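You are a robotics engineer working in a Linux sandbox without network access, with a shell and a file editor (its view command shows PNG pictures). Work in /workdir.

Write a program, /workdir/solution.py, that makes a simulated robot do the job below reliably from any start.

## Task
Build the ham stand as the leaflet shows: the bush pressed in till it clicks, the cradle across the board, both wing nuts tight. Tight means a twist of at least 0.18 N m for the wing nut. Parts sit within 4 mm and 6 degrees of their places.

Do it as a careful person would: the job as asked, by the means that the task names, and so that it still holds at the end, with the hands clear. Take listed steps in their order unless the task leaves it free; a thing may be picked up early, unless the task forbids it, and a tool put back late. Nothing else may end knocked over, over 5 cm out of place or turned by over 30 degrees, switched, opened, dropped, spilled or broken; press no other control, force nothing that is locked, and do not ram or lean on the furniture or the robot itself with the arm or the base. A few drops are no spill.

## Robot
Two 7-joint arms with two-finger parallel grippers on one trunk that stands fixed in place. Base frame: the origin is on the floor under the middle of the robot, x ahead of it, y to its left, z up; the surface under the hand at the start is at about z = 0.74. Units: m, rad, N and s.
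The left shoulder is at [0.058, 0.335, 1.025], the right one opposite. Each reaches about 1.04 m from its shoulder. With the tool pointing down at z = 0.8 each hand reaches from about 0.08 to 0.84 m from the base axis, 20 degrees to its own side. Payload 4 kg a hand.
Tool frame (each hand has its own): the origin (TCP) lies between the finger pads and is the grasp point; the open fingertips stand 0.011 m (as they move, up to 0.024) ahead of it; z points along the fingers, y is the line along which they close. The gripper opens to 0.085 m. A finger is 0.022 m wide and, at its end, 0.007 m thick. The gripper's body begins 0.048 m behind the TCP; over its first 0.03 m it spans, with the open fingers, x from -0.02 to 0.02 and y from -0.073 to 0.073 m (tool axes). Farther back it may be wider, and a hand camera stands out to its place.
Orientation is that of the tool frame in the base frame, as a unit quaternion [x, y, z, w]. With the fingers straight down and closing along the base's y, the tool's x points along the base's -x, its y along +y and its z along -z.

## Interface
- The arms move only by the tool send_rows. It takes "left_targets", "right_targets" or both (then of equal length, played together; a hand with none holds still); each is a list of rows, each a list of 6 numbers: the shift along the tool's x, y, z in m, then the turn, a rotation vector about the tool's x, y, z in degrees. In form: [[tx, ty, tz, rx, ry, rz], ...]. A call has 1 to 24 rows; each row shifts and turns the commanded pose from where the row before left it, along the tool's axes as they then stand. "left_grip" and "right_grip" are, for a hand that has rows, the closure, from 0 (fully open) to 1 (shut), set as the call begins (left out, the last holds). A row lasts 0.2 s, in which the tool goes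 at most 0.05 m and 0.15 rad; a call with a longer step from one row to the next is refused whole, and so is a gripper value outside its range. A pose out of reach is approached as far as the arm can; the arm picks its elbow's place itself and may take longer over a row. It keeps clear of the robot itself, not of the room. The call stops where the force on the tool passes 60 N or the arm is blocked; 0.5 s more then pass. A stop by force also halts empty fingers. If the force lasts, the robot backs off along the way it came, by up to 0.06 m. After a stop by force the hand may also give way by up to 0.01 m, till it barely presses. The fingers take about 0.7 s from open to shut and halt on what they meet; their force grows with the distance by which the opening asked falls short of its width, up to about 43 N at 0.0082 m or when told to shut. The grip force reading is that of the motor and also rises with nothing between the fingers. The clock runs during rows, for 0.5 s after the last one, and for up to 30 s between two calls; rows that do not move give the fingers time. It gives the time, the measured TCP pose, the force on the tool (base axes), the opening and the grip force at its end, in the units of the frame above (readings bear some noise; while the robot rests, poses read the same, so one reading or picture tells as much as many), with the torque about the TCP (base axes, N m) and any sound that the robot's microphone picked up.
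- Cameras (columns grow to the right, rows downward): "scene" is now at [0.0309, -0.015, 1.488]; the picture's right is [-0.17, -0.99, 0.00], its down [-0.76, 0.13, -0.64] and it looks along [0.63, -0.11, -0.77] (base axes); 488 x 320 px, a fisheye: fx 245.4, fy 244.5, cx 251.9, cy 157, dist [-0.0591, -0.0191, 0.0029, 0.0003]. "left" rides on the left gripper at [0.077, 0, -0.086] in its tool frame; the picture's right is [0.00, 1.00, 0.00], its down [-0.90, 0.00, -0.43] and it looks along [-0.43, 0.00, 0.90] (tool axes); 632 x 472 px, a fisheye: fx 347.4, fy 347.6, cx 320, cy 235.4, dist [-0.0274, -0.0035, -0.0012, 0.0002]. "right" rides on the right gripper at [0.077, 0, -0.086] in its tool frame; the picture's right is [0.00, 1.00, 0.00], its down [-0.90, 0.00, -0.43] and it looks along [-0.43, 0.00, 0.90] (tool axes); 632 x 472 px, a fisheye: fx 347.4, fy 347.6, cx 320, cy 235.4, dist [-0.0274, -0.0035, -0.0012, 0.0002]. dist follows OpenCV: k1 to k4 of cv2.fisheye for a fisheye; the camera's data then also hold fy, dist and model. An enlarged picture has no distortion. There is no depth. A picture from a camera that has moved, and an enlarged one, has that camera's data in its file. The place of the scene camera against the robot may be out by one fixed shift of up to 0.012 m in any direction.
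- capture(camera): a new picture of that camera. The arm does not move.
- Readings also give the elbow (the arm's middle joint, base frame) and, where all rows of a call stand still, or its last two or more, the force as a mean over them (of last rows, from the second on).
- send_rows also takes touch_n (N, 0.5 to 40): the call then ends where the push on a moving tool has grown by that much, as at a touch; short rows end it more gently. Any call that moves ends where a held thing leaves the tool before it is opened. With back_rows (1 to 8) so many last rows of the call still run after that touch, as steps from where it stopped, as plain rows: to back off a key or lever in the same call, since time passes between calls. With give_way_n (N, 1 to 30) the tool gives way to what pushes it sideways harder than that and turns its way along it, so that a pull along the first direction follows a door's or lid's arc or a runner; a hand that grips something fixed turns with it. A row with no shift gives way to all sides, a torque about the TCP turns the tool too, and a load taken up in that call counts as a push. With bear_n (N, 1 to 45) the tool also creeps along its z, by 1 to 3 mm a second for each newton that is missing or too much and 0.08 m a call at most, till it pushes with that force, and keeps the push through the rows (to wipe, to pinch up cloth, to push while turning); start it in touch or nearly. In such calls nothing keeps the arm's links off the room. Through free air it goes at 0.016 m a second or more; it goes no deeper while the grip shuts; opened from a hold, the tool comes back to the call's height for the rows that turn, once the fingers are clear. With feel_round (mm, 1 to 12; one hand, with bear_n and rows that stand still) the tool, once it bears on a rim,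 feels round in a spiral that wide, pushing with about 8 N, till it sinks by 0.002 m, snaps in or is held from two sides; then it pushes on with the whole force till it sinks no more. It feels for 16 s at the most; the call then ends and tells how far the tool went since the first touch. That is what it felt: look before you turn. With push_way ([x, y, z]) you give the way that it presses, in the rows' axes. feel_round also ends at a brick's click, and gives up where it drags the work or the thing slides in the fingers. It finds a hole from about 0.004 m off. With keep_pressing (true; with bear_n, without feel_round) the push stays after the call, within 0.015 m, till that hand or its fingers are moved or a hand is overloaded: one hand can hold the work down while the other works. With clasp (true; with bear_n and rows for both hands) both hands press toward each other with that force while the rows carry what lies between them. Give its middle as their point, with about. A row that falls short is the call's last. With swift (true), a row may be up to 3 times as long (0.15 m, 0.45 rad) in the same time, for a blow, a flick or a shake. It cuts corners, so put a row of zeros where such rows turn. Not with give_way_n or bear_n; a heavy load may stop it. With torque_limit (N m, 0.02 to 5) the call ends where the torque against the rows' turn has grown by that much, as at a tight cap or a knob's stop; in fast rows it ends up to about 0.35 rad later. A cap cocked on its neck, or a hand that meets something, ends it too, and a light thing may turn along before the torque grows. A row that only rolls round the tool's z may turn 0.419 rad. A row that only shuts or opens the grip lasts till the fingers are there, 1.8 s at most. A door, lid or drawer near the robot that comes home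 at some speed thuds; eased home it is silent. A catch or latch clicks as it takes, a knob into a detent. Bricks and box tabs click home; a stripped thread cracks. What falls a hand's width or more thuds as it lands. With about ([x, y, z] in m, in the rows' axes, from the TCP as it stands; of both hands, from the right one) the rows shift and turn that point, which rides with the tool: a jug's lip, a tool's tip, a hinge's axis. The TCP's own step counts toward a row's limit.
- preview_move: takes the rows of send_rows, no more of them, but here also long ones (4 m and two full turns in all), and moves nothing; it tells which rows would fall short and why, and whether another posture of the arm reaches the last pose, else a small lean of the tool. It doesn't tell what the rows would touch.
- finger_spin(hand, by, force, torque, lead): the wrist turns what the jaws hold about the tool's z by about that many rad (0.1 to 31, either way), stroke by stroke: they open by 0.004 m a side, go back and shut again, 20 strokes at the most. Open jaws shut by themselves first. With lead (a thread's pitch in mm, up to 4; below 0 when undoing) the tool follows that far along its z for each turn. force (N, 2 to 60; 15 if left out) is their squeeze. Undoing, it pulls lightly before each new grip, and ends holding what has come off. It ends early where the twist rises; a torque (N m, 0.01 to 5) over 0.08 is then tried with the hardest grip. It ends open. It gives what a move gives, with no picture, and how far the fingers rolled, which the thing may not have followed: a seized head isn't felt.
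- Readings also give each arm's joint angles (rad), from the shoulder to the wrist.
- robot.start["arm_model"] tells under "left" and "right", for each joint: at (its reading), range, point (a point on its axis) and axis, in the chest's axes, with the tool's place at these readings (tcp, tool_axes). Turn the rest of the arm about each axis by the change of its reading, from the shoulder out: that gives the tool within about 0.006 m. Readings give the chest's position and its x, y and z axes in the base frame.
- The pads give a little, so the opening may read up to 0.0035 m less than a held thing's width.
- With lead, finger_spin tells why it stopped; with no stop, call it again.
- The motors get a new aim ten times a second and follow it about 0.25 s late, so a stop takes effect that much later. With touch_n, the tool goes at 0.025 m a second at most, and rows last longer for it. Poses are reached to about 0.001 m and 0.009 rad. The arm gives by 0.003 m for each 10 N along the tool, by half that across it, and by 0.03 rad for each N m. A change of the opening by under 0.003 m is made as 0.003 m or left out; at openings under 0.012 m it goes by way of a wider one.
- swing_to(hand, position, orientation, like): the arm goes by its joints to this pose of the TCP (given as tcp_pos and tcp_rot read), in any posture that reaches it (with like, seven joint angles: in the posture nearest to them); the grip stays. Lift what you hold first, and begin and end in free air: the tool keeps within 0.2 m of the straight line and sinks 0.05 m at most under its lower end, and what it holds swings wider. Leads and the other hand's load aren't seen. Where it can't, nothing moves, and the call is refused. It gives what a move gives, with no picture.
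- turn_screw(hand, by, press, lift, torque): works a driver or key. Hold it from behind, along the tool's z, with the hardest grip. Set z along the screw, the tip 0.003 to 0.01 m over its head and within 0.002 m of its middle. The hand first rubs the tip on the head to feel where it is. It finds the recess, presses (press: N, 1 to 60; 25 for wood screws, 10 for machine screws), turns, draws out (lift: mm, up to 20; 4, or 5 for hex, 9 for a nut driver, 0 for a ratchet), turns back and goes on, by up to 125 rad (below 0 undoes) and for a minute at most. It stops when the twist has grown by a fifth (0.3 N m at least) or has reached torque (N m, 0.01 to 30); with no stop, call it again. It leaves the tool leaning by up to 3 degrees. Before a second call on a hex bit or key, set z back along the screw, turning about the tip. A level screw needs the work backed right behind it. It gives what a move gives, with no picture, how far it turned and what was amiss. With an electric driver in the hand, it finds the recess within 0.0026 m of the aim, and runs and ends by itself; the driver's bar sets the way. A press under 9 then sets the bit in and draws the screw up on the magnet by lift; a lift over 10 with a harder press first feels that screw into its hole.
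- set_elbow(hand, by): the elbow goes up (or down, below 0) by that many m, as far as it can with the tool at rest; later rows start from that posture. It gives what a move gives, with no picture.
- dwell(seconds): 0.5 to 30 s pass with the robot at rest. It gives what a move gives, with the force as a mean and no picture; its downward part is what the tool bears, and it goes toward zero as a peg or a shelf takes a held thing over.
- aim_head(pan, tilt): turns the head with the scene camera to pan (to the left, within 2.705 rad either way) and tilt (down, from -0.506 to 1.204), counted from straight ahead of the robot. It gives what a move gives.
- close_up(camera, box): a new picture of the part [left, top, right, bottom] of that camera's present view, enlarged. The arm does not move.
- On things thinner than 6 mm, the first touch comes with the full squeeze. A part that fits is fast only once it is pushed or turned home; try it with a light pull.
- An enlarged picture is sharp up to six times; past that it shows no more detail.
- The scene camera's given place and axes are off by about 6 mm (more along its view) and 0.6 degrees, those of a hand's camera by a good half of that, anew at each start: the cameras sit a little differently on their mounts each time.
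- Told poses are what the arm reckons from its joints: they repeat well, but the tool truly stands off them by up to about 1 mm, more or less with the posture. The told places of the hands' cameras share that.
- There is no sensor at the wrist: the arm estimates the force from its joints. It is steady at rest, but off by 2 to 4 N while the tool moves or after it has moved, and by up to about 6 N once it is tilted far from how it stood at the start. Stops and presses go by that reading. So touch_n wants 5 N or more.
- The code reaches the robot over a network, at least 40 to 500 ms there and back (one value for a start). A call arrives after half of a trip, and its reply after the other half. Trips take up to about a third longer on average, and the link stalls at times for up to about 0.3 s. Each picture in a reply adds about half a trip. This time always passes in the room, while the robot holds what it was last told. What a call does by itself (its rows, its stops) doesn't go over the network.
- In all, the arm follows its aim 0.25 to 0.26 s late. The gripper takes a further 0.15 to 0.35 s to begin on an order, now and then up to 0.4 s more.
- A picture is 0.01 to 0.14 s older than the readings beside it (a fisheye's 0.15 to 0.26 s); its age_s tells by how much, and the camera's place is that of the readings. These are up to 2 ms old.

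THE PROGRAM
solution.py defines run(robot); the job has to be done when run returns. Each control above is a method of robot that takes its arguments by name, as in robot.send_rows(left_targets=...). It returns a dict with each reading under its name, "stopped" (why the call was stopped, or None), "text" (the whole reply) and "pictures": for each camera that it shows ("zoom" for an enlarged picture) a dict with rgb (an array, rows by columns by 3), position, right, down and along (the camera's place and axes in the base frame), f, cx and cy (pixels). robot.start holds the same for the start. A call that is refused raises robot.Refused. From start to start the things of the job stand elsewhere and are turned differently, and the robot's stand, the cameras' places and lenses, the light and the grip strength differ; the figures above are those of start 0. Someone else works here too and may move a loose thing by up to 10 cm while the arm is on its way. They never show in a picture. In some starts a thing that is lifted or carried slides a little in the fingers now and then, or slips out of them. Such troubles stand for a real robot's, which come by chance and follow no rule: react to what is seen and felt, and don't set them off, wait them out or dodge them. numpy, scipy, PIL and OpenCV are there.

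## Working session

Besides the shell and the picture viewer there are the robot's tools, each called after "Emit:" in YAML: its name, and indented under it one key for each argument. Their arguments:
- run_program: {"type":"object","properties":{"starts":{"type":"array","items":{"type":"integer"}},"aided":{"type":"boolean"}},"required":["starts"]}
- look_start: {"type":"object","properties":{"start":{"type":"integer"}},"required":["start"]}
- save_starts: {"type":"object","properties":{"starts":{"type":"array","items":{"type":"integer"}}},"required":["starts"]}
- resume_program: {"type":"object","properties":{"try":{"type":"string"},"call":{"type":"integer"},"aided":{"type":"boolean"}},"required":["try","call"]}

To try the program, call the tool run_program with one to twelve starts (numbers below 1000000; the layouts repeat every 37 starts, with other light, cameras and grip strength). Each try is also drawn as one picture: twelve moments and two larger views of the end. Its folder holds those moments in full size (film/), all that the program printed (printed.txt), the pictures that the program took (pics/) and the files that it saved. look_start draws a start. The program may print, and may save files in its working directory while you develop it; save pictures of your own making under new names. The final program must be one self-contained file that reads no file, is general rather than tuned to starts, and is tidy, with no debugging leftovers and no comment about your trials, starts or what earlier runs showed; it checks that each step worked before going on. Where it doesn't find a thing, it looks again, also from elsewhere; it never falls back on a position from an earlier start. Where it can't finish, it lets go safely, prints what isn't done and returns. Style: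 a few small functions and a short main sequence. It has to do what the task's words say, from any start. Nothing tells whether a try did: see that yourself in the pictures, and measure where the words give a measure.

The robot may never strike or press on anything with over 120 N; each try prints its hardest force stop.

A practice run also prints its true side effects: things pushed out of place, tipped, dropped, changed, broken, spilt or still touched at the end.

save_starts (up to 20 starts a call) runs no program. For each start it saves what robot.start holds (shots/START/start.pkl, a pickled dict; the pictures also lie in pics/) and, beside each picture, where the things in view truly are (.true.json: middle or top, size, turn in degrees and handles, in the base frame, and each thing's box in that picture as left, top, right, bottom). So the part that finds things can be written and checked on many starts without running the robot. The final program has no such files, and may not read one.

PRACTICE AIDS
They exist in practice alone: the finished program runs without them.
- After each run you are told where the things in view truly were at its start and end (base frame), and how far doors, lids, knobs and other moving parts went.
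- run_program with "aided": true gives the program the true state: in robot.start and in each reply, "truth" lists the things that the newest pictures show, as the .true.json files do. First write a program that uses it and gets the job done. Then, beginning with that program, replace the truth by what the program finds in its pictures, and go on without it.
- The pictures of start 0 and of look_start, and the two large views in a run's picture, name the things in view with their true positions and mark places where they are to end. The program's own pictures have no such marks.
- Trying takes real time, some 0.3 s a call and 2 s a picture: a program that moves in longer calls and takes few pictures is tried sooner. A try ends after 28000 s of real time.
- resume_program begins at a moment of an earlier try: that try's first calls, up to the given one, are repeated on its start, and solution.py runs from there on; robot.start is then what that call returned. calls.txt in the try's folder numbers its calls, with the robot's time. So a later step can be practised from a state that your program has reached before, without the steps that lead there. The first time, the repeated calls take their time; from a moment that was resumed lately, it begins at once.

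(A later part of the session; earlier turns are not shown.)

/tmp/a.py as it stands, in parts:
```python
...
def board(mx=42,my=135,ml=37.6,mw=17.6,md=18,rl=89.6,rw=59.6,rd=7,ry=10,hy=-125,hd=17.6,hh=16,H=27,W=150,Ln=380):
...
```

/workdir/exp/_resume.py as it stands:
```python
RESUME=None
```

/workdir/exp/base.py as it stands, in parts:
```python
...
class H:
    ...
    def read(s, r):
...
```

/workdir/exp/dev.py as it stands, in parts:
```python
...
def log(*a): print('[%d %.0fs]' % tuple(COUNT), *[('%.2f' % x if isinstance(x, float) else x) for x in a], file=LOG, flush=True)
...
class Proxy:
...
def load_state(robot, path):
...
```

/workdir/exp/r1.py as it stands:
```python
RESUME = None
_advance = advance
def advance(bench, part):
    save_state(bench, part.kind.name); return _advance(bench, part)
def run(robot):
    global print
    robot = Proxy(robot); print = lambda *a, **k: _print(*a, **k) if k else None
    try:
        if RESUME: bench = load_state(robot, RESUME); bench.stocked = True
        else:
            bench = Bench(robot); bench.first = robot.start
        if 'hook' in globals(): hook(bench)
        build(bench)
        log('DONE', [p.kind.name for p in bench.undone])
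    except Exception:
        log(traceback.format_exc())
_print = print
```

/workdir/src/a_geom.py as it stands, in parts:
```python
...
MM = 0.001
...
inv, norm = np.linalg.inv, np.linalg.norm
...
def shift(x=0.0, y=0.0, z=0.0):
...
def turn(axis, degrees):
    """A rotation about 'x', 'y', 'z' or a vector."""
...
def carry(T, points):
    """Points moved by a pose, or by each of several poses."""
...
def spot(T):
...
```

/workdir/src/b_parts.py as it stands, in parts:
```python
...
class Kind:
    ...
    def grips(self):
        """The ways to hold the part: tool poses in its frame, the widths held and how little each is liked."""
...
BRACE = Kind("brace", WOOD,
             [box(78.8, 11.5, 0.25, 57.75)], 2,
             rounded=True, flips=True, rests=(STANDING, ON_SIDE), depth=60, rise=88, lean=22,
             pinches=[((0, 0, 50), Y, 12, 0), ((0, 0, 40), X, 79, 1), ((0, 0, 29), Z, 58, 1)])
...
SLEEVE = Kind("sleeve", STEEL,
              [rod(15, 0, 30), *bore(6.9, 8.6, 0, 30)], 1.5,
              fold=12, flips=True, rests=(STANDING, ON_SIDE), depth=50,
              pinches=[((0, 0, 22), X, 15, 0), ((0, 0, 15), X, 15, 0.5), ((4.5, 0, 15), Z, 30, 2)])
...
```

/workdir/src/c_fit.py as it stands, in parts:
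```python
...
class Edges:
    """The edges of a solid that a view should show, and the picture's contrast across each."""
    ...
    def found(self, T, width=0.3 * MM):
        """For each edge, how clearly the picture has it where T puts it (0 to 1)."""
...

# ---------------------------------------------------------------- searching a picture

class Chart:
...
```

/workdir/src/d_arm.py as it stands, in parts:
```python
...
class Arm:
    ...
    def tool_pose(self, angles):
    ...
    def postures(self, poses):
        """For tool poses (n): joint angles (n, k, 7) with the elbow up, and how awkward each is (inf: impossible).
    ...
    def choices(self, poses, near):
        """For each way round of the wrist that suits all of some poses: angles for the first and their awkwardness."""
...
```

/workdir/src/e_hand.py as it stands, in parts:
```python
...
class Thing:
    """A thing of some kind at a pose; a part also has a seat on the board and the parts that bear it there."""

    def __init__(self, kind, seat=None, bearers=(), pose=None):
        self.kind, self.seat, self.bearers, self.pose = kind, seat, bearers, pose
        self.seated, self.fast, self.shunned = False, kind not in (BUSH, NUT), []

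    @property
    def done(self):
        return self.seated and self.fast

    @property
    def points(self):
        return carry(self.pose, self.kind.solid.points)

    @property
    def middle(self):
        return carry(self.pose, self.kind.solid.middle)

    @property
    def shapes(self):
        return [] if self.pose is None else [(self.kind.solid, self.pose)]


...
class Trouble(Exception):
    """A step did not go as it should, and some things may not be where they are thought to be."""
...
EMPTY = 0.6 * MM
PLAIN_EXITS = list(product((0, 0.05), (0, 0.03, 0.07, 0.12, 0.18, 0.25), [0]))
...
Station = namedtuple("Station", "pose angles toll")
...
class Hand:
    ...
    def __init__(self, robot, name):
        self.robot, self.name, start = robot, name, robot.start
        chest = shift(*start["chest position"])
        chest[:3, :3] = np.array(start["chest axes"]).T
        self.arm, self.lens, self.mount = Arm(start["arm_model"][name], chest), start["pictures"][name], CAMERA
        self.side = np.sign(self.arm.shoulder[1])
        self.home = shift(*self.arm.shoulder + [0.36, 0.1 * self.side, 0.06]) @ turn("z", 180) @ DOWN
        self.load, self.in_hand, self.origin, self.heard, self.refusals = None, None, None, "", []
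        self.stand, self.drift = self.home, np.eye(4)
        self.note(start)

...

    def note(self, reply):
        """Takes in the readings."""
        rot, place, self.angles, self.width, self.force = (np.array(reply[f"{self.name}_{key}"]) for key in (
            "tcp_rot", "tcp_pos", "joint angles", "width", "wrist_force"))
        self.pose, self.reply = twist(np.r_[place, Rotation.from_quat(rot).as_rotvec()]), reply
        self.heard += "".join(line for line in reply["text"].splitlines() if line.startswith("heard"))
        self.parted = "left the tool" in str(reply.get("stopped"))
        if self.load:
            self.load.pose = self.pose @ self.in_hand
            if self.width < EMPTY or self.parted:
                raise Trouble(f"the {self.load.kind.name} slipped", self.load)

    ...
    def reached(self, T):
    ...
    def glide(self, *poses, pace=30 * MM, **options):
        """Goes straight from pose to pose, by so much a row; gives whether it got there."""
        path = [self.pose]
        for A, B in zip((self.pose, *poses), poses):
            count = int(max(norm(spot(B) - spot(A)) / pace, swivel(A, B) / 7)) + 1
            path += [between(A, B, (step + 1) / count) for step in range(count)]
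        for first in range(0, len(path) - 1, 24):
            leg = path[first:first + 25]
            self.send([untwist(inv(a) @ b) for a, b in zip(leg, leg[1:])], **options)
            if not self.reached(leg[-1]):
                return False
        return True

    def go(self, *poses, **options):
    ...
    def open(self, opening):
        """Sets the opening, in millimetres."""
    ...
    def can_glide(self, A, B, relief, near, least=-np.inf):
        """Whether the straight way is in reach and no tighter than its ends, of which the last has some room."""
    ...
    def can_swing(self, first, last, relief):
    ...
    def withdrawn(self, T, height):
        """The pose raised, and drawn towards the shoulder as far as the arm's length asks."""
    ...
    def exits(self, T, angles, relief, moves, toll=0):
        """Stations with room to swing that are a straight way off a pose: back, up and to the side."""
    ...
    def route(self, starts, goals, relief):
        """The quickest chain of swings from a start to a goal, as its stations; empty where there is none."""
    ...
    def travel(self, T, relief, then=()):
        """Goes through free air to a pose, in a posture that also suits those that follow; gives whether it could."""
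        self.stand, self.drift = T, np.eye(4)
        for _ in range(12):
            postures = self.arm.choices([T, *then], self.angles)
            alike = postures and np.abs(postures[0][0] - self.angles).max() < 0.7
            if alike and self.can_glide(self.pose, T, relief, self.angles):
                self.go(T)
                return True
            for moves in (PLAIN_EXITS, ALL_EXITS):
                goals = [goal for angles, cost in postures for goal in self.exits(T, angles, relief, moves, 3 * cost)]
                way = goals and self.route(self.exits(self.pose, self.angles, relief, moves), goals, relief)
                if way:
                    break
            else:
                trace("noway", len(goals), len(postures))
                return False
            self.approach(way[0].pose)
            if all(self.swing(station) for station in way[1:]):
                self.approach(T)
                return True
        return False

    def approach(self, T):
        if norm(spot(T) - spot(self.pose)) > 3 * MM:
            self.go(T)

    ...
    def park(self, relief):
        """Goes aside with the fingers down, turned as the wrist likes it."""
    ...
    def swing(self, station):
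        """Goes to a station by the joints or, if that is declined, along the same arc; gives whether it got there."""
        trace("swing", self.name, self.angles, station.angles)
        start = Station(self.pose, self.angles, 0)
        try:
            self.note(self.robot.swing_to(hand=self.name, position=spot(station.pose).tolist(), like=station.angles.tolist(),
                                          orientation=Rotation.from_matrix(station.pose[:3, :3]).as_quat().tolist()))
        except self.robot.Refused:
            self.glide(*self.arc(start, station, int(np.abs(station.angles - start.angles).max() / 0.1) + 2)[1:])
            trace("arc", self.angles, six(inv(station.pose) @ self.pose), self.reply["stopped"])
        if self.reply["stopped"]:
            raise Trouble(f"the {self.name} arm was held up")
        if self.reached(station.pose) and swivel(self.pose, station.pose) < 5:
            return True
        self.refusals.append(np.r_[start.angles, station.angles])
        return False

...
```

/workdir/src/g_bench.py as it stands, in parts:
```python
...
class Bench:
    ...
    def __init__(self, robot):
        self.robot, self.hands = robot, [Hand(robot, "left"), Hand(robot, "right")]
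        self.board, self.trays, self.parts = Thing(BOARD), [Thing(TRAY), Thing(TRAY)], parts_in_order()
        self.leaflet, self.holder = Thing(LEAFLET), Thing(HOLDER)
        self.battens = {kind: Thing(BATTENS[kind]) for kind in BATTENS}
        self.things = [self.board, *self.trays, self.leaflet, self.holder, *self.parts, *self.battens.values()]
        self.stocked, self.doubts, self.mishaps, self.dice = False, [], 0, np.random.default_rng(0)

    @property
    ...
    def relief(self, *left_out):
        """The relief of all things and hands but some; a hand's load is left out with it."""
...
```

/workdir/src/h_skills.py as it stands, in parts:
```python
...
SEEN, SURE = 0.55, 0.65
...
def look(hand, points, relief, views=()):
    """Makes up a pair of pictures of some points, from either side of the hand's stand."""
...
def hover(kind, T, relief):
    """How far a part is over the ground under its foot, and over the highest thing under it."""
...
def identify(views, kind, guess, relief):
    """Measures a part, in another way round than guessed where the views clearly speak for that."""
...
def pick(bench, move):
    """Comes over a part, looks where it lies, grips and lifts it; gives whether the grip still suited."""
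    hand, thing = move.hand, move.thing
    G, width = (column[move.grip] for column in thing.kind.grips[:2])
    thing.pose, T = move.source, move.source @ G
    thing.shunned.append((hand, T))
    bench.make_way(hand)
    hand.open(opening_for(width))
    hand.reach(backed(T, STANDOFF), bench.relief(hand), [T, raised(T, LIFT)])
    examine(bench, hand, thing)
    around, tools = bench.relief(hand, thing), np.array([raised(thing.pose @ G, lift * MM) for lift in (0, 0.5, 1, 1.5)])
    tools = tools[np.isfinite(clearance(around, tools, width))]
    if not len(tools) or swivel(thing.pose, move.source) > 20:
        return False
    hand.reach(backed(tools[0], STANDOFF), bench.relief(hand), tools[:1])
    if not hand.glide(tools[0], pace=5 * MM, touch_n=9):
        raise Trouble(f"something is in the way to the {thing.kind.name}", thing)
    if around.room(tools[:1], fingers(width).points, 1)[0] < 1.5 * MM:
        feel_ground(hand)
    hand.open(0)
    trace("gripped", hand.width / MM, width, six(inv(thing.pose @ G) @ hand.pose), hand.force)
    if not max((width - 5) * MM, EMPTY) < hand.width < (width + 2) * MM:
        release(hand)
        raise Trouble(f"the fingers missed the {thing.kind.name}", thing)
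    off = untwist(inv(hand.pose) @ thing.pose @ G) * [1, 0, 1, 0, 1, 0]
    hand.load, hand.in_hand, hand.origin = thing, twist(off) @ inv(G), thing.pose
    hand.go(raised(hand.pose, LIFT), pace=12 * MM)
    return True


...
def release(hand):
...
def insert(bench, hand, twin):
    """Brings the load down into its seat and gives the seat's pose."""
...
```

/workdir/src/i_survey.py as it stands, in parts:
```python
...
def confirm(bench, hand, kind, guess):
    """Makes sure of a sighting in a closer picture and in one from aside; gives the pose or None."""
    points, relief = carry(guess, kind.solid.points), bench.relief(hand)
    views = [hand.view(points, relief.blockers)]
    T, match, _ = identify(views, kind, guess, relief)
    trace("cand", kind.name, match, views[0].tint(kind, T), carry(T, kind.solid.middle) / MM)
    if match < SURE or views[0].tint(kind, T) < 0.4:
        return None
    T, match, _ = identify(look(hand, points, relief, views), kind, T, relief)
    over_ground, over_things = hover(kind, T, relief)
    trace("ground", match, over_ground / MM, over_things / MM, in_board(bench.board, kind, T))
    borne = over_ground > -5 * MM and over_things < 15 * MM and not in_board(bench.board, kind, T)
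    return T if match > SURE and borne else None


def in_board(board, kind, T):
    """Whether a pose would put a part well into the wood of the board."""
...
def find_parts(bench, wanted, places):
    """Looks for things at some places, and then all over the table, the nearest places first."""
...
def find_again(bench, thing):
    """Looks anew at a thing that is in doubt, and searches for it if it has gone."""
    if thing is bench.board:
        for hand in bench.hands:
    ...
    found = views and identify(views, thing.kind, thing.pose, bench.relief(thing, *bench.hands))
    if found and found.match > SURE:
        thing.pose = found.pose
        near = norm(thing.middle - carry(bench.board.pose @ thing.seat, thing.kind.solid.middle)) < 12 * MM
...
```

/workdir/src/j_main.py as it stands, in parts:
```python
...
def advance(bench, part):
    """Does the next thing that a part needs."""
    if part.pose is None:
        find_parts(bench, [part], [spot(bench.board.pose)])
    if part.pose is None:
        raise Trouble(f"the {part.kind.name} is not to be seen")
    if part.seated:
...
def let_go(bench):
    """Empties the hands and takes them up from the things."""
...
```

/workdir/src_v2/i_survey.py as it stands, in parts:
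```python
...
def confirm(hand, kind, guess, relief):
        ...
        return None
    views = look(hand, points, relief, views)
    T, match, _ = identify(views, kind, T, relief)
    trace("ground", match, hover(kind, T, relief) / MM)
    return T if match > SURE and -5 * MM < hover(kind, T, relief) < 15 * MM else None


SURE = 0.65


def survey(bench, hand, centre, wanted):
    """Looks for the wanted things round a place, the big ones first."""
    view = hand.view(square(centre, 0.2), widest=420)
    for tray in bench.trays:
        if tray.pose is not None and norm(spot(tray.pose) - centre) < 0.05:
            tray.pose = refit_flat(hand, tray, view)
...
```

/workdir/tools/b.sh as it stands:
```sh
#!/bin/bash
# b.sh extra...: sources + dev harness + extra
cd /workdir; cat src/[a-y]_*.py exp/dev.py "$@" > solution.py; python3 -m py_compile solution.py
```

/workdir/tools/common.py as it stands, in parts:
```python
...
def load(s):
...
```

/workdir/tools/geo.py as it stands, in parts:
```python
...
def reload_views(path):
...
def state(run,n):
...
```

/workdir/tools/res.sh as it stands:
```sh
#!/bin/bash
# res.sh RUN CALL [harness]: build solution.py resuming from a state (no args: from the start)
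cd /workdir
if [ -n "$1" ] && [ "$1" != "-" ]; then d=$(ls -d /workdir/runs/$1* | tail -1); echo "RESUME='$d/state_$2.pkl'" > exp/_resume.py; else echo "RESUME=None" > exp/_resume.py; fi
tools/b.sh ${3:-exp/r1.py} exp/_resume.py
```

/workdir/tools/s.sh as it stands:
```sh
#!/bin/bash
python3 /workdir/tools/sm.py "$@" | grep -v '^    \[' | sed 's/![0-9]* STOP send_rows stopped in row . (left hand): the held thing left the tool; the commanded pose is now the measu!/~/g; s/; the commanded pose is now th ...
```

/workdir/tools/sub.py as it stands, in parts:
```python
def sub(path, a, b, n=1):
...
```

```bash
cd /workdir && cat tools/geo.py | head -40; sed -n 80,120p tools/mock.py; ls runs/043_start21 | grep state | head -30
```

```text
import sys, time, pickle, glob; sys.path.insert(0,'/workdir/tools')
from common import loadpic, save, load
for _f in sorted(glob.glob('/workdir/src/[a-y]_*.py')): exec(compile(open(_f).read(),_f,'exec'))
np.set_printoptions(suppress=True,linewidth=160,precision=3)
def camera_pose(picture):
    T = shift(*picture["position"]); u, _, v = np.linalg.svd(np.array([picture[k] for k in ("right", "down", "along")]).T); T[:3, :3] = u @ v
    return T
def overlay(view, solid, T, im=None, k=1):
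    im=view.rgb.copy() if im is None else im
    e=Edges(view,solid,T); f=e.found(T)
    for p,g in zip(e.origin,f):
        cv2.circle(im,(int(p[0]*16),int(p[1]*16)),16*k,(0,255,0) if g>.6 else (255,0,0),-1,cv2.LINE_AA,4)
    return im
def sheet(path,ims,cols=3,scale=1):
    h=max(i.shape[0] for i in ims); w=max(i.shape[1] for i in ims)
    M=np.zeros((h*((len(ims)+cols-1)//cols),w*cols,3),np.uint8)
    for k,i in enumerate(ims): M[k//cols*h:k//cols*h+i.shape[0],k%cols*w:k%cols*w+i.shape[1]]=i
    save(path,cv2.resize(M,None,fx=scale,fy=scale,interpolation=cv2.INTER_AREA))
def six(T): 
    u=untwist(T); return np.round(np.r_[u[:3]*1000,np.degrees(u[3:])],2)
def shape_fit(make,params,views,poses,tie,fixed=(),rounds=4,reach=2*MM):
    """joint Gauss-Newton over shape parameters; views is a list of view groups, each group with its own pose"""
    from scipy.spatial import cKDTree
    params=dict(params); poses=list(poses); guess=list(poses)
    names=[k for k in params if k not in fixed]
    for it in range(rounds):
        S=make(**params)
        poses=[fit(vs,S,T,tie)[0] for vs,T,g in zip(views,poses,guess)]
        alt=[make(**{**params,k:params[k]+0.04}) for k in names]
        A=np.eye(len(names))/ (2.0)**2; b=np.zeros(len(names))
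        for vs,T,g in zip(views,poses,guess):
            Hpp=tie.copy(); Hps=0; Hss=0; bs=0; bp=np.zeros(6)
            for v in vs:
                e=Edges(v,S,T); gap,sure,lever=e.pulls(T,max(reach/2*0.55**it,0.2*MM))
                idx=cKDTree(S.points).query(e.points)[1]; cols=[]
                for a in alt:
                    d,j=cKDTree(np.c_[a.points,np.abs(a.tangents)*3*MM]).query(np.c_[e.points,np.abs(S.tangents[idx])*3*MM])
                    dp=a.points[j]-e.points; t=S.tangents[idx]; dp-=t*np.sum(dp*t,1)[:,None]
                    dp[norm(dp,axis=1)>0.1*MM]=0
                    cols.append(np.sum((dp@T[:3,:3].T)*lever[:,:3],1)/0.04)
            bad = not thing.done
        except Exception as e:
            NOTES.append('FAIL %r' % e); bad = True
            if VERB: traceback.print_exc(limit=-3)
        if bad:
            for h in bench.hands: h.load = None; _place(h, h.home, h.arm.posture([h.home], h.angles)[0])
            thing.pose, thing.seated, thing.fast = bench.board.pose @ thing.seat, True, True
        if VERB or bad or any(not n.startswith('plan') for n in NOTES) or len(NOTES) > 2:
            print('  %-8s %3.0fs cpu %.0f |' % (thing.kind.name, CLOCK[0] - c1, time.time() - t1), ' | '.join(NOTES).replace('plan ' + thing.kind.name, ''), flush=True)
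    print('  total %.0f s, cpu %.0f' % (CLOCK[0], time.time() - t0))
if __name__ == '__main__':
    for s in [int(a) for a in sys.argv[1:] if a != '-v']: play(s)
state_1006.pkl
state_1015.pkl
state_1053.pkl
state_106.pkl
state_152.pkl
state_189.pkl
state_198.pkl
state_236.pkl
state_259.pkl
state_300.pkl
state_324.pkl
state_365.pkl
state_398.pkl
state_435.pkl
state_457.pkl
state_482.pkl
state_618.pkl
state_639.pkl
state_679.pkl
state_716.pkl
state_757.pkl
state_793.pkl
state_830.pkl
state_854.pkl
state_863.pkl
state_901.pkl
```

```bash
cd /workdir && cat > /tmp/st.py <<'E'
exec(open('tools/geo.py').read())
def trace(*a): pass
b=state('043_start21',324)
b=b[0] if isinstance(b,tuple) else b
h=b.hands[0]
print([ (p.kind.name,p.seated) for p in b.parts], h.load)
for q in ([1.295, 1.059, 1.733, 1.74, 1.623, -0.435, -3.075],[1.424, 0.524, 1.618, 1.974, 1.843, -0.237, -2.566]):
    q=np.array(q); h.angles=q; h.pose=h.arm.tool_pose(q[None])[0]; print(spot(h.pose))
    rel=b.relief(h); me=Station(h.pose,q,0)
    ok=[s for s in h.stations if h.can_swing(me,s,rel)]
    print(len(ok),len(h.stations), [np.round(np.abs(s.angles-q).max(),1) for s in ok])
    a,c=h.arm.postures(h.pose[None]); print(np.c_[a[0],c[0]])
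    for s in h.exits(h.pose,q,rel,PLAIN_EXITS): print('exit',spot(s.pose),s.angles,round(s.toll,2))
    poses = np.array([h.home @ turn("z", yaw) for yaw in range(0, 360, 30)])
    angles, cost = h.arm.postures(poses); T=poses[(cost + np.abs(angles - q).max(2)).min(1).argmin()]
    post=h.arm.choices([T],q); goals=[g for a,c in post for g in h.exits(T,a,rel,PLAIN_EXITS,3*c)]
    for s in h.route(h.exits(h.pose,q,rel,PLAIN_EXITS),goals,rel): print('way',spot(s.pose),s.angles)
    for s in h.route([me],goals,rel): print('way2',spot(s.pose),s.angles)
E
grep -n "def state" -A14 tools/geo.py; python3 /tmp/st.py
```

```text
61:def state(run,n):
62-    st=pickle.load(open(glob.glob('/workdir/runs/%s*/state_%d.pkl'%(run,n))[0],'rb'))
63-    class R: Refused=KeyError
64-    r=R(); r.start=st['start']; bench=Bench(r)
65-    for h,s in zip(bench.hands,st['hands']): h.mount,h.pose,h.angles,h.width=s['mount'],s['pose'],s['angles'],s['width']
66-    for t,(p,f,g) in zip(bench.things,st['things']): t.pose,t.seated,t.fast=p,f,g
67-    return bench
[('dish', True), ('bush', True), ('cradle', True), ('upright', True), ('upright', False), ('brace', False), ('saddle', False), ('sleeve', False), ('sleeve', False), ('bar', False), ('wing nut', False), ('wing nut', False)] None
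[0.73  0.212 1.138]
0 60 []
[[-0.277  0.789 -1.331  1.713  2.063  1.44  -2.254  0.42 ]
 [-0.065  0.544 -0.825  1.713  1.878  1.098 -2.405  0.102]
 [ 0.482  0.429  0.     1.713  1.711  0.735 -2.508  0.049]
 [ 1.029  0.544  0.825  1.713  1.503  0.364 -2.534  0.154]
 [ 1.24   0.789  1.331  1.713 -0.314  0.066 -0.934  1.141]
 [-0.277  0.789 -1.331  1.713 -1.079 -1.44   0.888  0.33 ]
 [-0.065  0.544 -0.825  1.713 -1.264 -1.098  0.737  0.101]
 [ 0.482  0.429  0.     1.713 -1.43  -0.735  0.634  0.025]
 [ 1.029  0.544  0.825  1.713 -1.638 -0.364  0.608  0.101]
 [ 1.24   0.789  1.331  1.713  2.828 -0.066  2.207    inf]]
exit [0.73  0.212 1.138] [ 1.295  1.059  1.733  1.74   1.623 -0.435 -3.075] 0
exit [0.73  0.212 1.168] [ 1.052  0.51   0.859  1.661  1.302  0.366 -2.298] 1.01
exit [0.73  0.212 1.208] [ 1.075  0.472  0.897  1.582  1.049  0.394 -2.001] 1.29
exit [0.73  0.212 1.258] [ 1.087  0.435  0.927  1.465  0.798  0.465 -1.697] 1.64
exit [0.685 0.198 1.154] [ 1.213  0.477  0.931  1.791  1.421  0.42  -2.461] 1.15
exit [0.685 0.198 1.184] [ 1.246  0.445  0.976  1.735  1.247  0.429 -2.249] 1.26
exit [0.685 0.198 1.224] [ 1.283  0.41   1.027  1.65   1.036  0.464 -1.988] 1.49
exit [0.685 0.198 1.274] [ 1.305  0.375  1.067  1.527  0.825  0.538 -1.719] 1.81
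way [0.73  0.212 1.258] [ 1.087  0.435  0.927  1.465  0.798  0.465 -1.697]
way [0.42  0.43  1.085] [ 0.66   0.321  1.263  1.57  -0.307  1.476 -2.   ]
way2 [0.73  0.212 1.138] [ 1.295  1.059  1.733  1.74   1.623 -0.435 -3.075]
way2 [0.42  0.43  1.085] [ 0.722  0.579  1.671  1.57   2.565 -1.626  1.457]
[0.646 0.286 1.136]
21 60 [np.float64(1.8), np.float64(2.6), np.float64(4.6), np.float64(3.3), np.float64(3.3), np.float64(4.6), np.float64(1.7), np.float64(2.6), np.float64(4.6), np.float64(1.8), np.float64(2.6), np.float64(4.6), np.float64(1.8), np.float64(2.6), np.float64(4.6), np.float64(3.3), np.float64(3.3), np.float64(4.6), np.float64(1.6), np.float64(2.6), np.float64(4.6)]
[[-0.743  0.656 -1.658  1.947  1.8    1.259 -1.926  0.674]
 [-0.683  0.357 -1.288  1.947  1.671  0.861 -2.001  0.446]
 [ 0.31   0.152  0.     1.947  1.515  0.458 -2.015  0.37 ]
 [ 1.303  0.357  1.288  1.947  0.6    0.079 -1.255  1.219]
 [ 1.363  0.656  1.658  1.947 -1.463  0.37   0.654  0.674]
 [-0.743  0.656 -1.658  1.947 -1.341 -1.259  1.216  0.674]
 [-0.683  0.357 -1.288  1.947 -1.471 -0.861  1.141  0.446]
 [ 0.31   0.152  0.     1.947 -1.627 -0.458  1.126  0.37 ]
 [ 1.303  0.357  1.288  1.947 -2.542 -0.079  1.886  2.203]
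 [ 1.363  0.656  1.658  1.947  1.679 -0.37  -2.487  0.683]]
exit [0.646 0.286 1.136] [ 1.424  0.524  1.618  1.974  1.843 -0.237 -2.566] 0
exit [0.646 0.286 1.166] [ 1.395  0.628  1.712  1.881  1.903 -0.404 -2.688] 1.01
exit [0.603 0.276 1.16 ] [ 1.582  0.614  1.829  1.991  1.947 -0.36  -2.714] 1.15
way [0.646 0.286 1.136] [ 1.424  0.524  1.618  1.974  1.843 -0.237 -2.566]
way [0.487 0.442 1.004] [-0.261  0.094  0.     2.009  0.     0.6   -2.   ]
way [0.42  0.43  1.085] [ 0.66   0.321  1.263  1.57  -0.307  1.476 -2.   ]
way2 [0.646 0.286 1.136] [ 1.424  0.524  1.618  1.974  1.843 -0.237 -2.566]
way2 [0.487 0.442 1.004] [-0.261  0.094  0.     2.009  0.     0.6   -2.   ]
way2 [0.42  0.43  1.085] [ 0.66   0.321  1.263  1.57  -0.307  1.476 -2.   ]
```

```bash
cd /workdir && cp -r src src_bak43 && python3 - <<'E'
import sys; sys.path.insert(0,'tools')
from sub import sub
sub('src/e_hand.py','''        self.stand, self.drift = self.home, np.eye(4)
        self.note(start)''','''        self.stand, self.drift, self.retreat = self.home, np.eye(4), None
        self.note(start)''')
sub('src/e_hand.py','''            if not self.reached(leg[-1]):
                return False
''','''            if not self.reached(leg[-1]):
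                self.retreat = None if self.reply["stopped"] else leg[0]
                return False
''')
sub('src/e_hand.py','''        for _ in range(12):
            postures = self.arm.choices([T, *then], self.angles)
''','''        for _ in range(12):
            if self.retreat is not None:
                self.ease(relief)
            postures = self.arm.choices([T, *then], self.angles)
''')
sub('src/e_hand.py','''    def approach(self, T):''','''    def ease(self, relief):
        """Frees an arm that has fallen short: swings it to an easier posture, or else takes it back the way it came."""
        retreat, poses = self.retreat, [self.withdrawn(self.pose, up) for up in (0, 0.05, 0.1)]
        easy = [Station(T, angles, 0) for T in poses for angles, _ in self.arm.choices([T], self.angles)]
        trace("ease", self.name, self.angles, spot(self.pose), len(easy))
        if not any(self.can_swing(self.here, station, relief) and self.swing(station) for station in easy):
            if self.can_glide(self.pose, retreat, relief, self.angles):
                self.glide(retreat, touch_n=12)
        self.retreat = None

    def approach(self, T):''')
sub('src/e_hand.py','''        start = Station(self.pose, self.angles, 0)
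''','''        start = self.here
''')
sub('src/e_hand.py','''    def note(self, reply):''','''    @property
    def here(self):
        return Station(self.pose, self.angles, 0)

    def note(self, reply):''')
sub('src/c_fit.py','''# ---------------------------------------------------------------- searching a picture
''','''def weakest(views, solid, T):
    """The share of a solid's edges that is found in the direction in which the pictures have the fewest."""
    edges = [Edges(view, solid, T) for view in views]
    shares = [np.linalg.solve(e.across.T @ e.across + np.eye(2), e.across.T * e.found(T) @ e.across) for e in edges]
    return np.average(np.linalg.eigvals(shares).real.min(1), weights=[len(e.points) + 1 for e in edges])


# ---------------------------------------------------------------- searching a picture
''')
sub('src/i_survey.py','''    T, match, _ = identify(look(hand, points, relief, views), kind, T, relief)
    over_ground, over_things = hover(kind, T, relief)
    trace("ground", match, over_ground / MM, over_things / MM, in_board(bench.board, kind, T))
    borne = over_ground > -5 * MM and over_things < 15 * MM and not in_board(bench.board, kind, T)
    return T if match > SURE and borne else None
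''','''    views = look(hand, points, relief, views)
    T, match, _ = identify(views, kind, T, relief)
    over_ground, over_things = hover(kind, T, relief)
    trace("ground", match, over_ground / MM, over_things / MM, in_board(bench.board, kind, T), weakest(views, kind.solid, T))
    borne = over_ground > -5 * MM and over_things < 15 * MM and not in_board(bench.board, kind, T)
    whole = kind is not BRACE or weakest(views, kind.solid, T) > 0.7
    return T if borne and whole and credible(bench, kind, T, match) else None


def credible(bench, kind, T, match):
    """Whether a sighting matches well enough; it takes more where the fingers have closed on nothing."""
    misses = sum(norm(carry(T, kind.solid.middle) - void) < 8 * MM for void in bench.voids)
    return match > SURE + 0.1 * min(misses, 2)
''')
sub('src/i_survey.py','''    if found and found.match > SURE:
''','''    if found and credible(bench, thing.kind, found.pose, found.match):
''')
sub('src/h_skills.py','''        release(hand)
        raise Trouble(f"the fingers missed''','''        bench.voids += [thing.middle] * int(hand.width < EMPTY)
        release(hand)
        raise Trouble(f"the fingers missed''')
sub('src/g_bench.py','''        self.stocked, self.doubts, self.mishaps, self.dice = False, [], 0, np.random.default_rng(0)
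''','''        self.stocked, self.doubts, self.voids, self.mishaps, self.dice = False, [], [], 0, np.random.default_rng(0)
''')
sub('src/j_main.py','''    if part.pose is None:
        find_parts(bench, [part], [spot(bench.board.pose)])
''','''    if part.pose is None:
        bench.voids.clear()
        find_parts(bench, [part], [spot(bench.board.pose)])
''')
E
cat exp/dev.py | head -90
```

```text
# ================= development harness (never in the final program)
import pickle, os, time, traceback
np.set_printoptions(suppress=True, linewidth=160, precision=2)
LOG = open('log.txt', 'w'); COUNT = [0, 0.0]; NPIC = [0]
def log(*a): print('[%d %.0fs]' % tuple(COUNT), *[('%.2f' % x if isinstance(x, float) else x) for x in a], file=LOG, flush=True)
def six(T):
    u = untwist(T); return np.round(np.r_[u[:3] * 1000, np.degrees(u[3:])], 2)
def trace(tag, *a):
    if a and isinstance(a[0], list) and a[0] and isinstance(a[0][0], View):
        views, solid, T, match, guess = a[:5]
        NPIC[0] += 1; ims = []
        for v in views:
            im = v.rgb.copy(); e = Edges(v, solid, T)
            for p, g in zip(e.origin, e.found(T)):
                cv2.circle(im, (int(p[0] * 16), int(p[1] * 16)), 18, (0, 255, 0) if g > .6 else (255, 0, 0), -1, cv2.LINE_AA, 4)
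            ims.append(cv2.resize(im, (632, 632)))
        cv2.imwrite('v%03d_%s.jpg' % (NPIC[0], tag), np.hstack(ims)[..., ::-1])
        names = {id(k.solid): k.name for k in globals().values() if isinstance(k, Kind)}
        pickle.dump(dict(tag=tag, kind=names.get(id(solid)), T=T, guess=guess, match=match, views=[dict(jpg=cv2.imencode('.png', v.rgb)[1], f=v.f, centre=v.centre, pose=v.pose,
            blockers=[(names.get(id(s), 'body' if s is PALM else 'BODY' if s is BODY else round(2 * (s.high[1] * 1000 - 36))), P) for s, P in v.blockers]) for v in views]), open('v%03d.pkl' % NPIC[0], 'wb'))
        m = solid.middle
        log('v%03d' % NPIC[0], tag, names.get(id(solid)), 'match %.2f' % match, 'moved', (carry(T, m) - carry(guess, m)) * 1000, six(T @ inv(guess))[3:], 'at', np.round(spot(T) * 1000, 1), *a[5:])
    else:
        log(tag, *a)
class Proxy:
    def __init__(s, robot): s.r = robot; s.start = robot.start; s.Refused = robot.Refused
    def __getattr__(s, name):
        def call(**k):
            try: r = getattr(s.r, name)(**k)
            except s.r.Refused as e:
                log('REFUSED', name, str(e)[:300]); raise
            COUNT[0] += 1; COUNT[1] = r.get('clock', COUNT[1])
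            snd = [l for l in r['text'].split('\n') if 'sound' in l.lower() or 'heard' in l.lower()]
            if snd: log('   SOUND', snd)
            if r.get('stopped') and 'as much as was asked' not in r['stopped']: log('   STOP', name, r['stopped'])
            return r
        return call
def save_state(bench, tag):
    hs = [dict(mount=h.mount, stand=h.stand, drift=h.drift, pose=h.pose, angles=h.angles, width=h.width, load=bench.parts.index(h.load) if h.load else None, in_hand=h.in_hand) for h in bench.hands]
    pickle.dump(dict(start=bench.first, count=list(COUNT), hands=hs, things=[(t.pose, t.seated, t.fast) for t in bench.things]), open('state_%d.pkl' % COUNT[0], 'wb'))
    log('STATE', tag, rss(), 'cpu %.0f' % time.process_time())
def load_state(robot, path):
    st = pickle.load(open(path, 'rb')); now = robot.start; robot.start = st['start']
    bench = Bench(robot); bench.first = st['start']; COUNT[:] = st['count']
    now = robot.dwell(seconds=0.5)
    for h, s in zip(bench.hands, st['hands']):
        h.mount = s['mount']; h.stand = s.get('stand'); h.drift = s.get('drift', np.eye(4)); h.in_hand = s['in_hand']; h.load = None if s['load'] is None else bench.parts[s['load']]; h.note(now)
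    for t, (p, f, *g) in zip(bench.things, st['things']): t.pose, t.seated, t.fast = p, f, g[0] if g else t.fast or f
    return bench
```

```bash
cd /workdir && cat > exp/ease.py <<'E'
def run(robot):
    global print
    robot = Proxy(robot)
    try:
        truth = {t.get('name'): t for t in robot.start.get('truth', [])} if isinstance(robot.start.get('truth'), list) else {}
        bench = load_state(robot, '/workdir/runs/043_start21/state_365.pkl'); bench.stocked = True
        log([(p.kind.name, p.seated) for p in bench.parts])
        hand = bench.hands[0]
        sleeve = max((p for p in bench.parts if p.kind is SLEEVE), key=lambda p: p.pose[0, 3])
        G = SLEEVE.grips[0]; k = int(np.argmin(SLEEVE.grips[2] + np.abs(np.degrees(np.arccos(-(G @ np.eye(4))[:, 2, 2])) - 60) / 20))
        hand.load, hand.in_hand, hand.origin = sleeve, inv(G[k]), sleeve.pose
        hand.retreat = hand.pose
        log(hand.angles)
        hand.park(bench.relief(hand))
        log('parked', hand.angles, spot(hand.pose))
        let_go(bench)
        log('DONE', hand.angles, hand.width)
    except Exception:
        log(traceback.format_exc())
E
tools/b.sh exp/ease.py
```

```text
(no output)
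```

Emit:
resume_program:
  try: "042_start21"
  call: 532
  aided: true

```text
start 21: the program ran to its end; ended at 1064 s after 9 calls; force stops 0; side effects: none; picture: runs/046_start21/film.png
truly, at the start (base frame, m): ham stand board middle [0.675, 0.17, 0.753], turned -90.0 degrees; upright middle [0.613, 0.556, 0.752], turned -91.0 degrees; spacer sleeve middle [0.547, 0.408, 0.759], turned -91.0 degrees; upright middle [0.613, 0.47, 0.752], turned -91.0 degrees; spacer sleeve middle [0.677, 0.407, 0.759], turned -91.0 degrees; brace panel middle [0.59, -0.115, 0.758], turned 108.0 degrees; hoof saddle middle [0.71, -0.099, 0.757], turned -90.0 degrees; clamp bar middle [0.71, -0.167, 0.756], turned -90.0 degrees; hip cradle middle [0.71, -0.233, 0.783], turned -90.0 degrees; drip dish middle [0.59, -0.223, 0.754], turned 0.0 degrees; wing nut middle [0.51, -0.122, 0.751], turned -65.0 degrees; wing nut middle [0.483, -0.193, 0.751], turned -121.0 degrees; swivel bush middle [0.499, -0.263, 0.755], turned 44.0 degrees; green spares tray middle [0.625, -0.165, 0.751], turned -90.0 degrees
truly, at the end (base frame, m): ham stand board middle [0.675, 0.17, 0.753], turned -90.0 degrees; upright middle [0.717, 0.304, 0.867], turned -90.0 degrees; spacer sleeve middle [0.547, 0.408, 0.759], turned -91.0 degrees; upright middle [0.633, 0.304, 0.867], turned 90.0 degrees; spacer sleeve middle [0.525, 0.035, 0.747], turned -2.0 degrees; brace panel middle [0.59, -0.115, 0.758], turned -111.0 degrees; hoof saddle middle [0.71, -0.099, 0.757], turned -90.0 degrees; clamp bar middle [0.71, -0.167, 0.756], turned -90.0 degrees; hip cradle middle [0.675, 0.045, 0.797], turned -90.0 degrees; drip dish middle [0.675, 0.179, 0.771], turned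 89.0 degrees; wing nut middle [0.511, -0.124, 0.751], turned -65.0 degrees; wing nut middle [0.482, -0.195, 0.751], turned -121.0 degrees; swivel bush middle [0.675, 0.045, 0.765], turned -176.0 degrees; green spares tray middle [0.625, -0.165, 0.751], turned -90.0 degrees; green parts tray middle [0.618, 0.492, 0.746], turned -91.0 degrees
```

```bash
cd /workdir; cat runs/046_start21/log.txt
```

```text
[366 1040s] [('dish', True), ('bush', True), ('cradle', True), ('upright', True), ('upright', True), ('brace', False), ('saddle', False), ('sleeve', False), ('sleeve', False), ('bar', False), ('wing nut', False), ('wing nut', False)]
[366 1040s] [ 1.29  1.06  1.73  1.74  1.62 -0.43 -3.07]
[366 1040s] ease left [ 1.29  1.06  1.73  1.74  1.62 -0.43 -3.07] [0.73 0.21 1.14] 6
[366 1040s] swing left [ 1.29  1.06  1.73  1.74  1.62 -0.43 -3.07] [ 1.03  0.54  0.82  1.71  1.51  0.37 -2.54]
[368 1047s] swing left [ 0.82  0.31  0.5   1.31  0.92  0.69 -1.62] [ 0.66  0.32  1.26  1.57 -0.31  1.48 -2.  ]
[369 1052s] parked [ 0.69  0.28  1.27  1.59 -0.27  1.47 -2.02] [0.42 0.43 1.09]
[370 1052s] swing left [ 0.69  0.27  1.27  1.59 -0.27  1.47 -2.02] [ 0.34  1.07  0.5   1.78 -1.61  1.46 -0.39]
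[374 1064s] DONE [ 0.23  1.06  0.46  1.79 -1.52  1.46 -0.34] 0.0248
```

```bash
cd /workdir && cat > /tmp/w3.py <<'E'
exec(open('tools/geo.py').read())
R=[r for r in pickle.load(open('/tmp/wR.pkl','rb')) if r['name']=='brace' and r['n']==2]
for r in sorted(R,key=lambda r:r['weak'])[::max(len(R)//12,1)]:
    dd,vs=reload_views('runs/%s/%s.pkl'%(r['run'],r['v']))
    print(r['run'],r['v'],'dist %.0f match %.2f old %.2f new %.2f'%(r['dist'],r['match'],r['weak'],weakest(vs,BRACE.solid,dd['T'])))
print(weakest(vs,BRACE.solid,shift(5,5,0)@dd['T']))
E
python3 /tmp/w3.py; timeout 500 python3 tools/mock.py 3 21 2>&1 | tail; tools/res.sh
```

```text
043_start21 v126 dist 228 match 0.68 old 0.06 new 0.06
043_start21 v025 dist 318 match 0.79 old 0.13 new 0.13
043_start21 v139 dist 227 match 0.72 old 0.34 new 0.34
039_start14 v044 dist 3 match 0.86 old 0.78 new 0.78
043_start21 v181 dist 0 match 0.87 old 0.80 new 0.80
038_start10 v131 dist 0 match 0.97 old 0.82 new 0.82
039_start13 v116 dist 0 match 0.91 old 0.85 new 0.85
041_start19 v092 dist 0 match 0.95 old 0.87 new 0.87
039_start15 v041 dist 1 match 0.94 old 0.88 new 0.88
038_start10 v129 dist 0 match 0.94 old 0.89 new 0.89
040_start18 v039 dist 3 match 0.95 old 0.91 new 0.91
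041_start44 v039 dist 1 match 0.97 old 0.93 new 0.93
040_start16 v040 dist 1 match 0.99 old 0.97 new 0.97
0.0
                                                          ~~~~^^^
  File "/workdir/tools/mock.py", line 71, in play
    bench = setup(s); CLOCK[0] = 0; t0 = time.time(); print('start', s, spot(bench.board.pose), flush=True)
  File "/workdir/tools/mock.py", line 64, in setup
    st, ts = load(s); r = R(); r.start = st; bench = Bench(r)
             ~~~~^^^
  File "/workdir/tools/common.py", line 3, in load
    st=pickle.load(open(f'/workdir/shots/{s}/start.pkl','rb'))
                   ~~~~^^^^^^^^^^^^^^^^^^^^^^^^^^^^^^^^^^^^^^
FileNotFoundError: [Errno 2] No such file or directory: '/workdir/shots/21/start.pkl'
```

```bash
cd /workdir && ls shots; timeout 500 python3 tools/mock.py 3 5 2>&1 | tail; tools/res.sh
```

```text
0
1
10
11
12
13
14
15
16
17
18
19
2
3
4
5
6
7
8
9
start 3 [0.675 0.02  0.767]
  total 915 s, cpu 41
start 5 [0.625 0.17  0.767]
  total 924 s, cpu 31
```

Emit:
run_program:
  starts: [21,58,57]
  aided: true

```text
start 21: the program ran to its end; ended at 1758 s after 900 calls; force stops 0; side effects: none; picture: runs/047_start21/film.png
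truly, at the start (base frame, m): ham stand board middle [0.675, 0.17, 0.753], turned -90.0 degrees; upright middle [0.613, 0.556, 0.752], turned -91.0 degrees; spacer sleeve middle [0.547, 0.408, 0.759], turned -91.0 degrees; upright middle [0.613, 0.47, 0.752], turned -91.0 degrees; spacer sleeve middle [0.677, 0.407, 0.759], turned -91.0 degrees; brace panel middle [0.59, -0.115, 0.758], turned 108.0 degrees; hoof saddle middle [0.71, -0.099, 0.757], turned -90.0 degrees; clamp bar middle [0.71, -0.167, 0.756], turned -90.0 degrees; hip cradle middle [0.71, -0.233, 0.783], turned -90.0 degrees; drip dish middle [0.59, -0.223, 0.754], turned 0.0 degrees; wing nut middle [0.51, -0.122, 0.751], turned -65.0 degrees; wing nut middle [0.483, -0.193, 0.751], turned -121.0 degrees; swivel bush middle [0.499, -0.263, 0.755], turned 44.0 degrees; green spares tray middle [0.625, -0.165, 0.751], turned -90.0 degrees
truly, at the end (base frame, m): ham stand board middle [0.675, 0.17, 0.753], turned -90.0 degrees; upright middle [0.717, 0.305, 0.867], turned -91.0 degrees; spacer sleeve middle [0.72, 0.305, 0.948], turned -1.0 degrees; upright middle [0.633, 0.304, 0.867], turned 89.0 degrees; brace panel middle [0.675, 0.305, 0.876], turned -90.0 degrees; hoof saddle middle [0.675, 0.304, 0.92], turned -89.0 degrees; clamp bar middle [0.675, 0.305, 0.967], turned -89.0 degrees; hip cradle middle [0.675, 0.045, 0.797], turned -90.0 degrees; drip dish middle [0.676, 0.18, 0.771], turned 90.0 degrees; wing nut middle [0.72, 0.305, 0.981], turned 113.0 degrees; wing nut middle [0.63, 0.305, 0.981], turned 129.0 degrees; swivel bush middle [0.675, 0.045, 0.765], turned -176.0 degrees; green parts tray middle [0.618, 0.492, 0.746], turned -91.0 degrees

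start 58: the program ran to its end; ended at 2130 s after 1006 calls; force stops 0; side effects: none; picture: runs/047_start58/film.png
truly, at the start (base frame, m): ham stand board middle [0.675, 0.17, 0.753], turned -90.0 degrees; upright middle [0.613, 0.556, 0.752], turned -91.0 degrees; spacer sleeve middle [0.547, 0.408, 0.759], turned -91.0 degrees; upright middle [0.613, 0.47, 0.752], turned -91.0 degrees; spacer sleeve middle [0.677, 0.407, 0.759], turned -91.0 degrees; brace panel middle [0.59, -0.115, 0.758], turned 108.0 degrees; hoof saddle middle [0.71, -0.099, 0.757], turned -90.0 degrees; clamp bar middle [0.71, -0.167, 0.756], turned -90.0 degrees; hip cradle middle [0.71, -0.233, 0.783], turned -90.0 degrees; drip dish middle [0.59, -0.223, 0.754], turned 0.0 degrees; wing nut middle [0.51, -0.122, 0.751], turned -65.0 degrees; wing nut middle [0.483, -0.193, 0.751], turned -121.0 degrees; swivel bush middle [0.499, -0.263, 0.755], turned 44.0 degrees; green spares tray middle [0.625, -0.165, 0.751], turned -90.0 degrees
truly, at the end (base frame, m): ham stand board middle [0.675, 0.17, 0.753], turned -90.0 degrees; upright middle [0.717, 0.305, 0.867], turned -91.0 degrees; spacer sleeve middle [0.72, 0.305, 0.948], turned 152.0 degrees; upright middle [0.633, 0.304, 0.867], turned 89.0 degrees; brace panel middle [0.675, 0.305, 0.876], turned 91.0 degrees; hoof saddle middle [0.675, 0.304, 0.92], turned -89.0 degrees; clamp bar middle [0.675, 0.305, 0.967], turned -89.0 degrees; hip cradle middle [0.675, 0.045, 0.797], turned -90.0 degrees; drip dish middle [0.676, 0.179, 0.771], turned 90.0 degrees; wing nut middle [0.72, 0.305, 0.981], turned 111.0 degrees; wing nut middle [0.63, 0.305, 0.981], turned 135.0 degrees; swivel bush middle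 [0.675, 0.045, 0.765], turned -170.0 degrees; green parts tray middle [0.618, 0.492, 0.746], turned -91.0 degrees

start 57: the program ran to its end; ended at 1936 s after 899 calls; force stops 0; side effects: none; picture: runs/047_start57/film.png
truly, at the start (base frame, m): ham stand board middle [0.625, -0.03, 0.753], turned -90.0 degrees; upright middle [0.567, 0.374, 0.752], turned -88.0 degrees; spacer sleeve middle [0.509, 0.223, 0.759], turned -88.0 degrees; upright middle [0.571, 0.288, 0.752], turned -88.0 degrees; spacer sleeve middle [0.638, 0.229, 0.759], turned -88.0 degrees; brace panel middle [0.552, -0.318, 0.758], turned 130.0 degrees; hoof saddle middle [0.671, -0.298, 0.757], turned -88.0 degrees; clamp bar middle [0.674, -0.366, 0.756], turned -88.0 degrees; hip cradle middle [0.705, -0.423, 0.782], turned 75.0 degrees; drip dish middle [0.556, -0.426, 0.754], turned 2.0 degrees; wing nut middle [0.468, -0.303, 0.754], turned -88.0 degrees; wing nut middle [0.441, -0.337, 0.751], turned -87.0 degrees; swivel bush middle [0.473, -0.441, 0.755], turned -88.0 degrees; green parts tray middle [0.575, 0.31, 0.746], turned -88.0 degrees; green spares tray middle [0.588, -0.367, 0.751], turned -88.0 degrees; ham stand leaflet middle [0.91, 0.024, 0.873], turned -104.0 degrees
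truly, at the end (base frame, m): ham stand board middle [0.625, -0.03, 0.753], turned -90.0 degrees; upright middle [0.583, 0.105, 0.867], turned 89.0 degrees; spacer sleeve middle [0.67, 0.105, 0.948], turned 32.0 degrees; upright middle [0.667, 0.105, 0.867], turned -90.0 degrees; spacer sleeve middle [0.58, 0.104, 0.948], turned 160.0 degrees; brace panel middle [0.625, 0.105, 0.876], turned 91.0 degrees; hoof saddle middle [0.625, 0.105, 0.92], turned -89.0 degrees; clamp bar middle [0.625, 0.105, 0.967], turned -89.0 degrees; hip cradle middle [0.625, -0.155, 0.797], turned 90.0 degrees; drip dish middle [0.624, -0.02, 0.771], turned 90.0 degrees; wing nut middle [0.67, 0.105, 0.981], turned -16.0 degrees; wing nut middle [0.58, 0.105, 0.981], turned 65.0 degrees; swivel bush middle [0.625, -0.155, 0.765], turned -101.0 degrees; green spares tray middle [0.589, -0.366, 0.751], turned -88.0 degrees; green parts tray middle [0.575, 0.31, 0.746], turned -88.0 degrees
```

```bash
cd /workdir; tools/s.sh 047
```

```text
== 047_start21

 111/199s dish <r w56 seat c5 t30>30> arc p z0.4
 148/260s bush <r w30 seat c4 t15>15> p z1.5
 186/330s bush press15 press25 heard: snap'] press35
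 195/358s cradle <r w22 seat c1 t15>15> p z-0.09
 237/431s upright <l w56 seat c6 t0>90> arc p z0.67
 279/516s upright <l w56 STOP c13 t0>90>
 302/571s upright <l w16 seat c3 t15>15> p z0.7
 341/638s brace <r w79 STOP c13 t30>60>
 362/685s brace <l w12 seat c2 t0>0> p z-0.47
 403/760s saddle <l w50 seat c4 t15>15> p z-0.33
 439/821s sleeve <l w15 seat c3 t15>15> p z-0.17
 478/895s sleeve <l w15 seat c1 t0>0> p z-0.07
 518/964s bar <l w22 seat c4 t30>30> p z0.21
 554/1021s wing nut <r w37 seat c6 t15>75>
 565/1041s wing nut <r w37 seat c6 t0>90> arc p z0.6
 603/1134s wing nutssssssssssssT ~T ~ gap1.29
 706/1343s wing nut <l w11 STOP c18 t30>30>
 725/1391s wing nut <r w37 seat c7 t0>90>
 734/1408s wing nut <r w37 seat c7 t0>90> p z0.95
 772/1500s wing nutssssssssssssTT gap0.10 !897 DONE []! | last 897 1758  ['699', '573'] cpu 284
== 047_start57

 100/196s dish <r w56 seat c1 t0>0> v059:load0.79(-2,-0,-4|-1,0,0) v060:board0.76(1,1,4|-0,-0,-0) P P P P p z-0.44
 164/319s bush <r w30 seat c3 t0>0> p z1.04
 201/391s bush press15 heard: snap'] press25
 209/415s cradle <r w22 seat c1 t0>0> p z0.17
 244/476s upright <l w56 seat c5 t0>90> P p z0.56
 290/577s upright <l w56 STOP c12 t15>75>
 313/641s upright <r w16 seat c3 t45>45> p z1.59
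 355/729s brace <r w79 STOP c14 t15>75> arc arc
 380/791s brace <l w12 seat c2 t0>0> p z-0.33
 423/883s saddle <r w50 seat c4 t15>15> p z0.2
 466/971s sleeve <l w15 seat c1 t15>15> p z-0.18
 508/1063s sleeve <l w15 seat c1 t0>0> p z0.03
 548/1145s bar <r w22 seat c2 t15>15> p z-0.48
 589/1223s wing nut <r w15 seat c4 t30>30> p z-0.22
 627/1295s wing nutssssssssssssTT gap-0.22
 730/1536s wing nut <r w37 seat c8 t0>90>
 739/1553s wing nut <r w37 seat c10 t0>90> p z0.07
 775/1656s wing nutssssssssssssTT gap0.48 !897 DONE []! | last 897 1936  ['689', '615'] cpu 227
== 047_start58

 122/245s dish <r w56 seat c5 t30>30> arc arc arc p z0.26
 165/337s bush <r w30 seat c4 t15>15> p z1.45
 201/414s bush press15 heard: snap'] press25
 209/441s cradle <r w22 seat c1 t15>15> P P P P p z-0.28
 276/552s upright <l w56 seat c6 t0>90> !287 TROUBLE something is in the way to the upright!
 304/639s upright <l w56 seat c11 t0>90> arc p z0.18
 346/730s upright <l w56 STOP c12 t15>75>
 370/794s upright <l w16 seat c3 t15>15> arc p z0.81
 415/882s brace <r w79 STOP c14 t30>60> arc
 442/946s brace <l w12 seat c2 t0>0> p z0.19
 480/1016s saddle <l w50 seat c4 t15>15> P P p z-0.42
 531/1107s sleeve <l w15 seat c3 t15>15> p z-1.01
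 576/1197s sleeve <l w15 seat c2 t0>0> p z0.22
 615/1264s bar <l w22 seat c4 t30>30> p z0.13
 655/1332s wing nut <r w37 seat c6 t15>75>
 666/1354s wing nut <r w37 seat c6 t0>90> p z1.34
 705/1455s wing nutssssssssssssT ~T ~ gap1.74
 808/1690s wing nut <r w11 STOP c17 t0>0>
 829/1749s wing nut <r w37 seat c6 t0>90>
 837/1762s wing nut <r w37 seat c7 t0>90> arc p z0.52
 878/1866s wing nutssssssssssssTT ~ gap0.01 !999 DONE []! | last 999 2130  ['711', '539'] cpu 365
```

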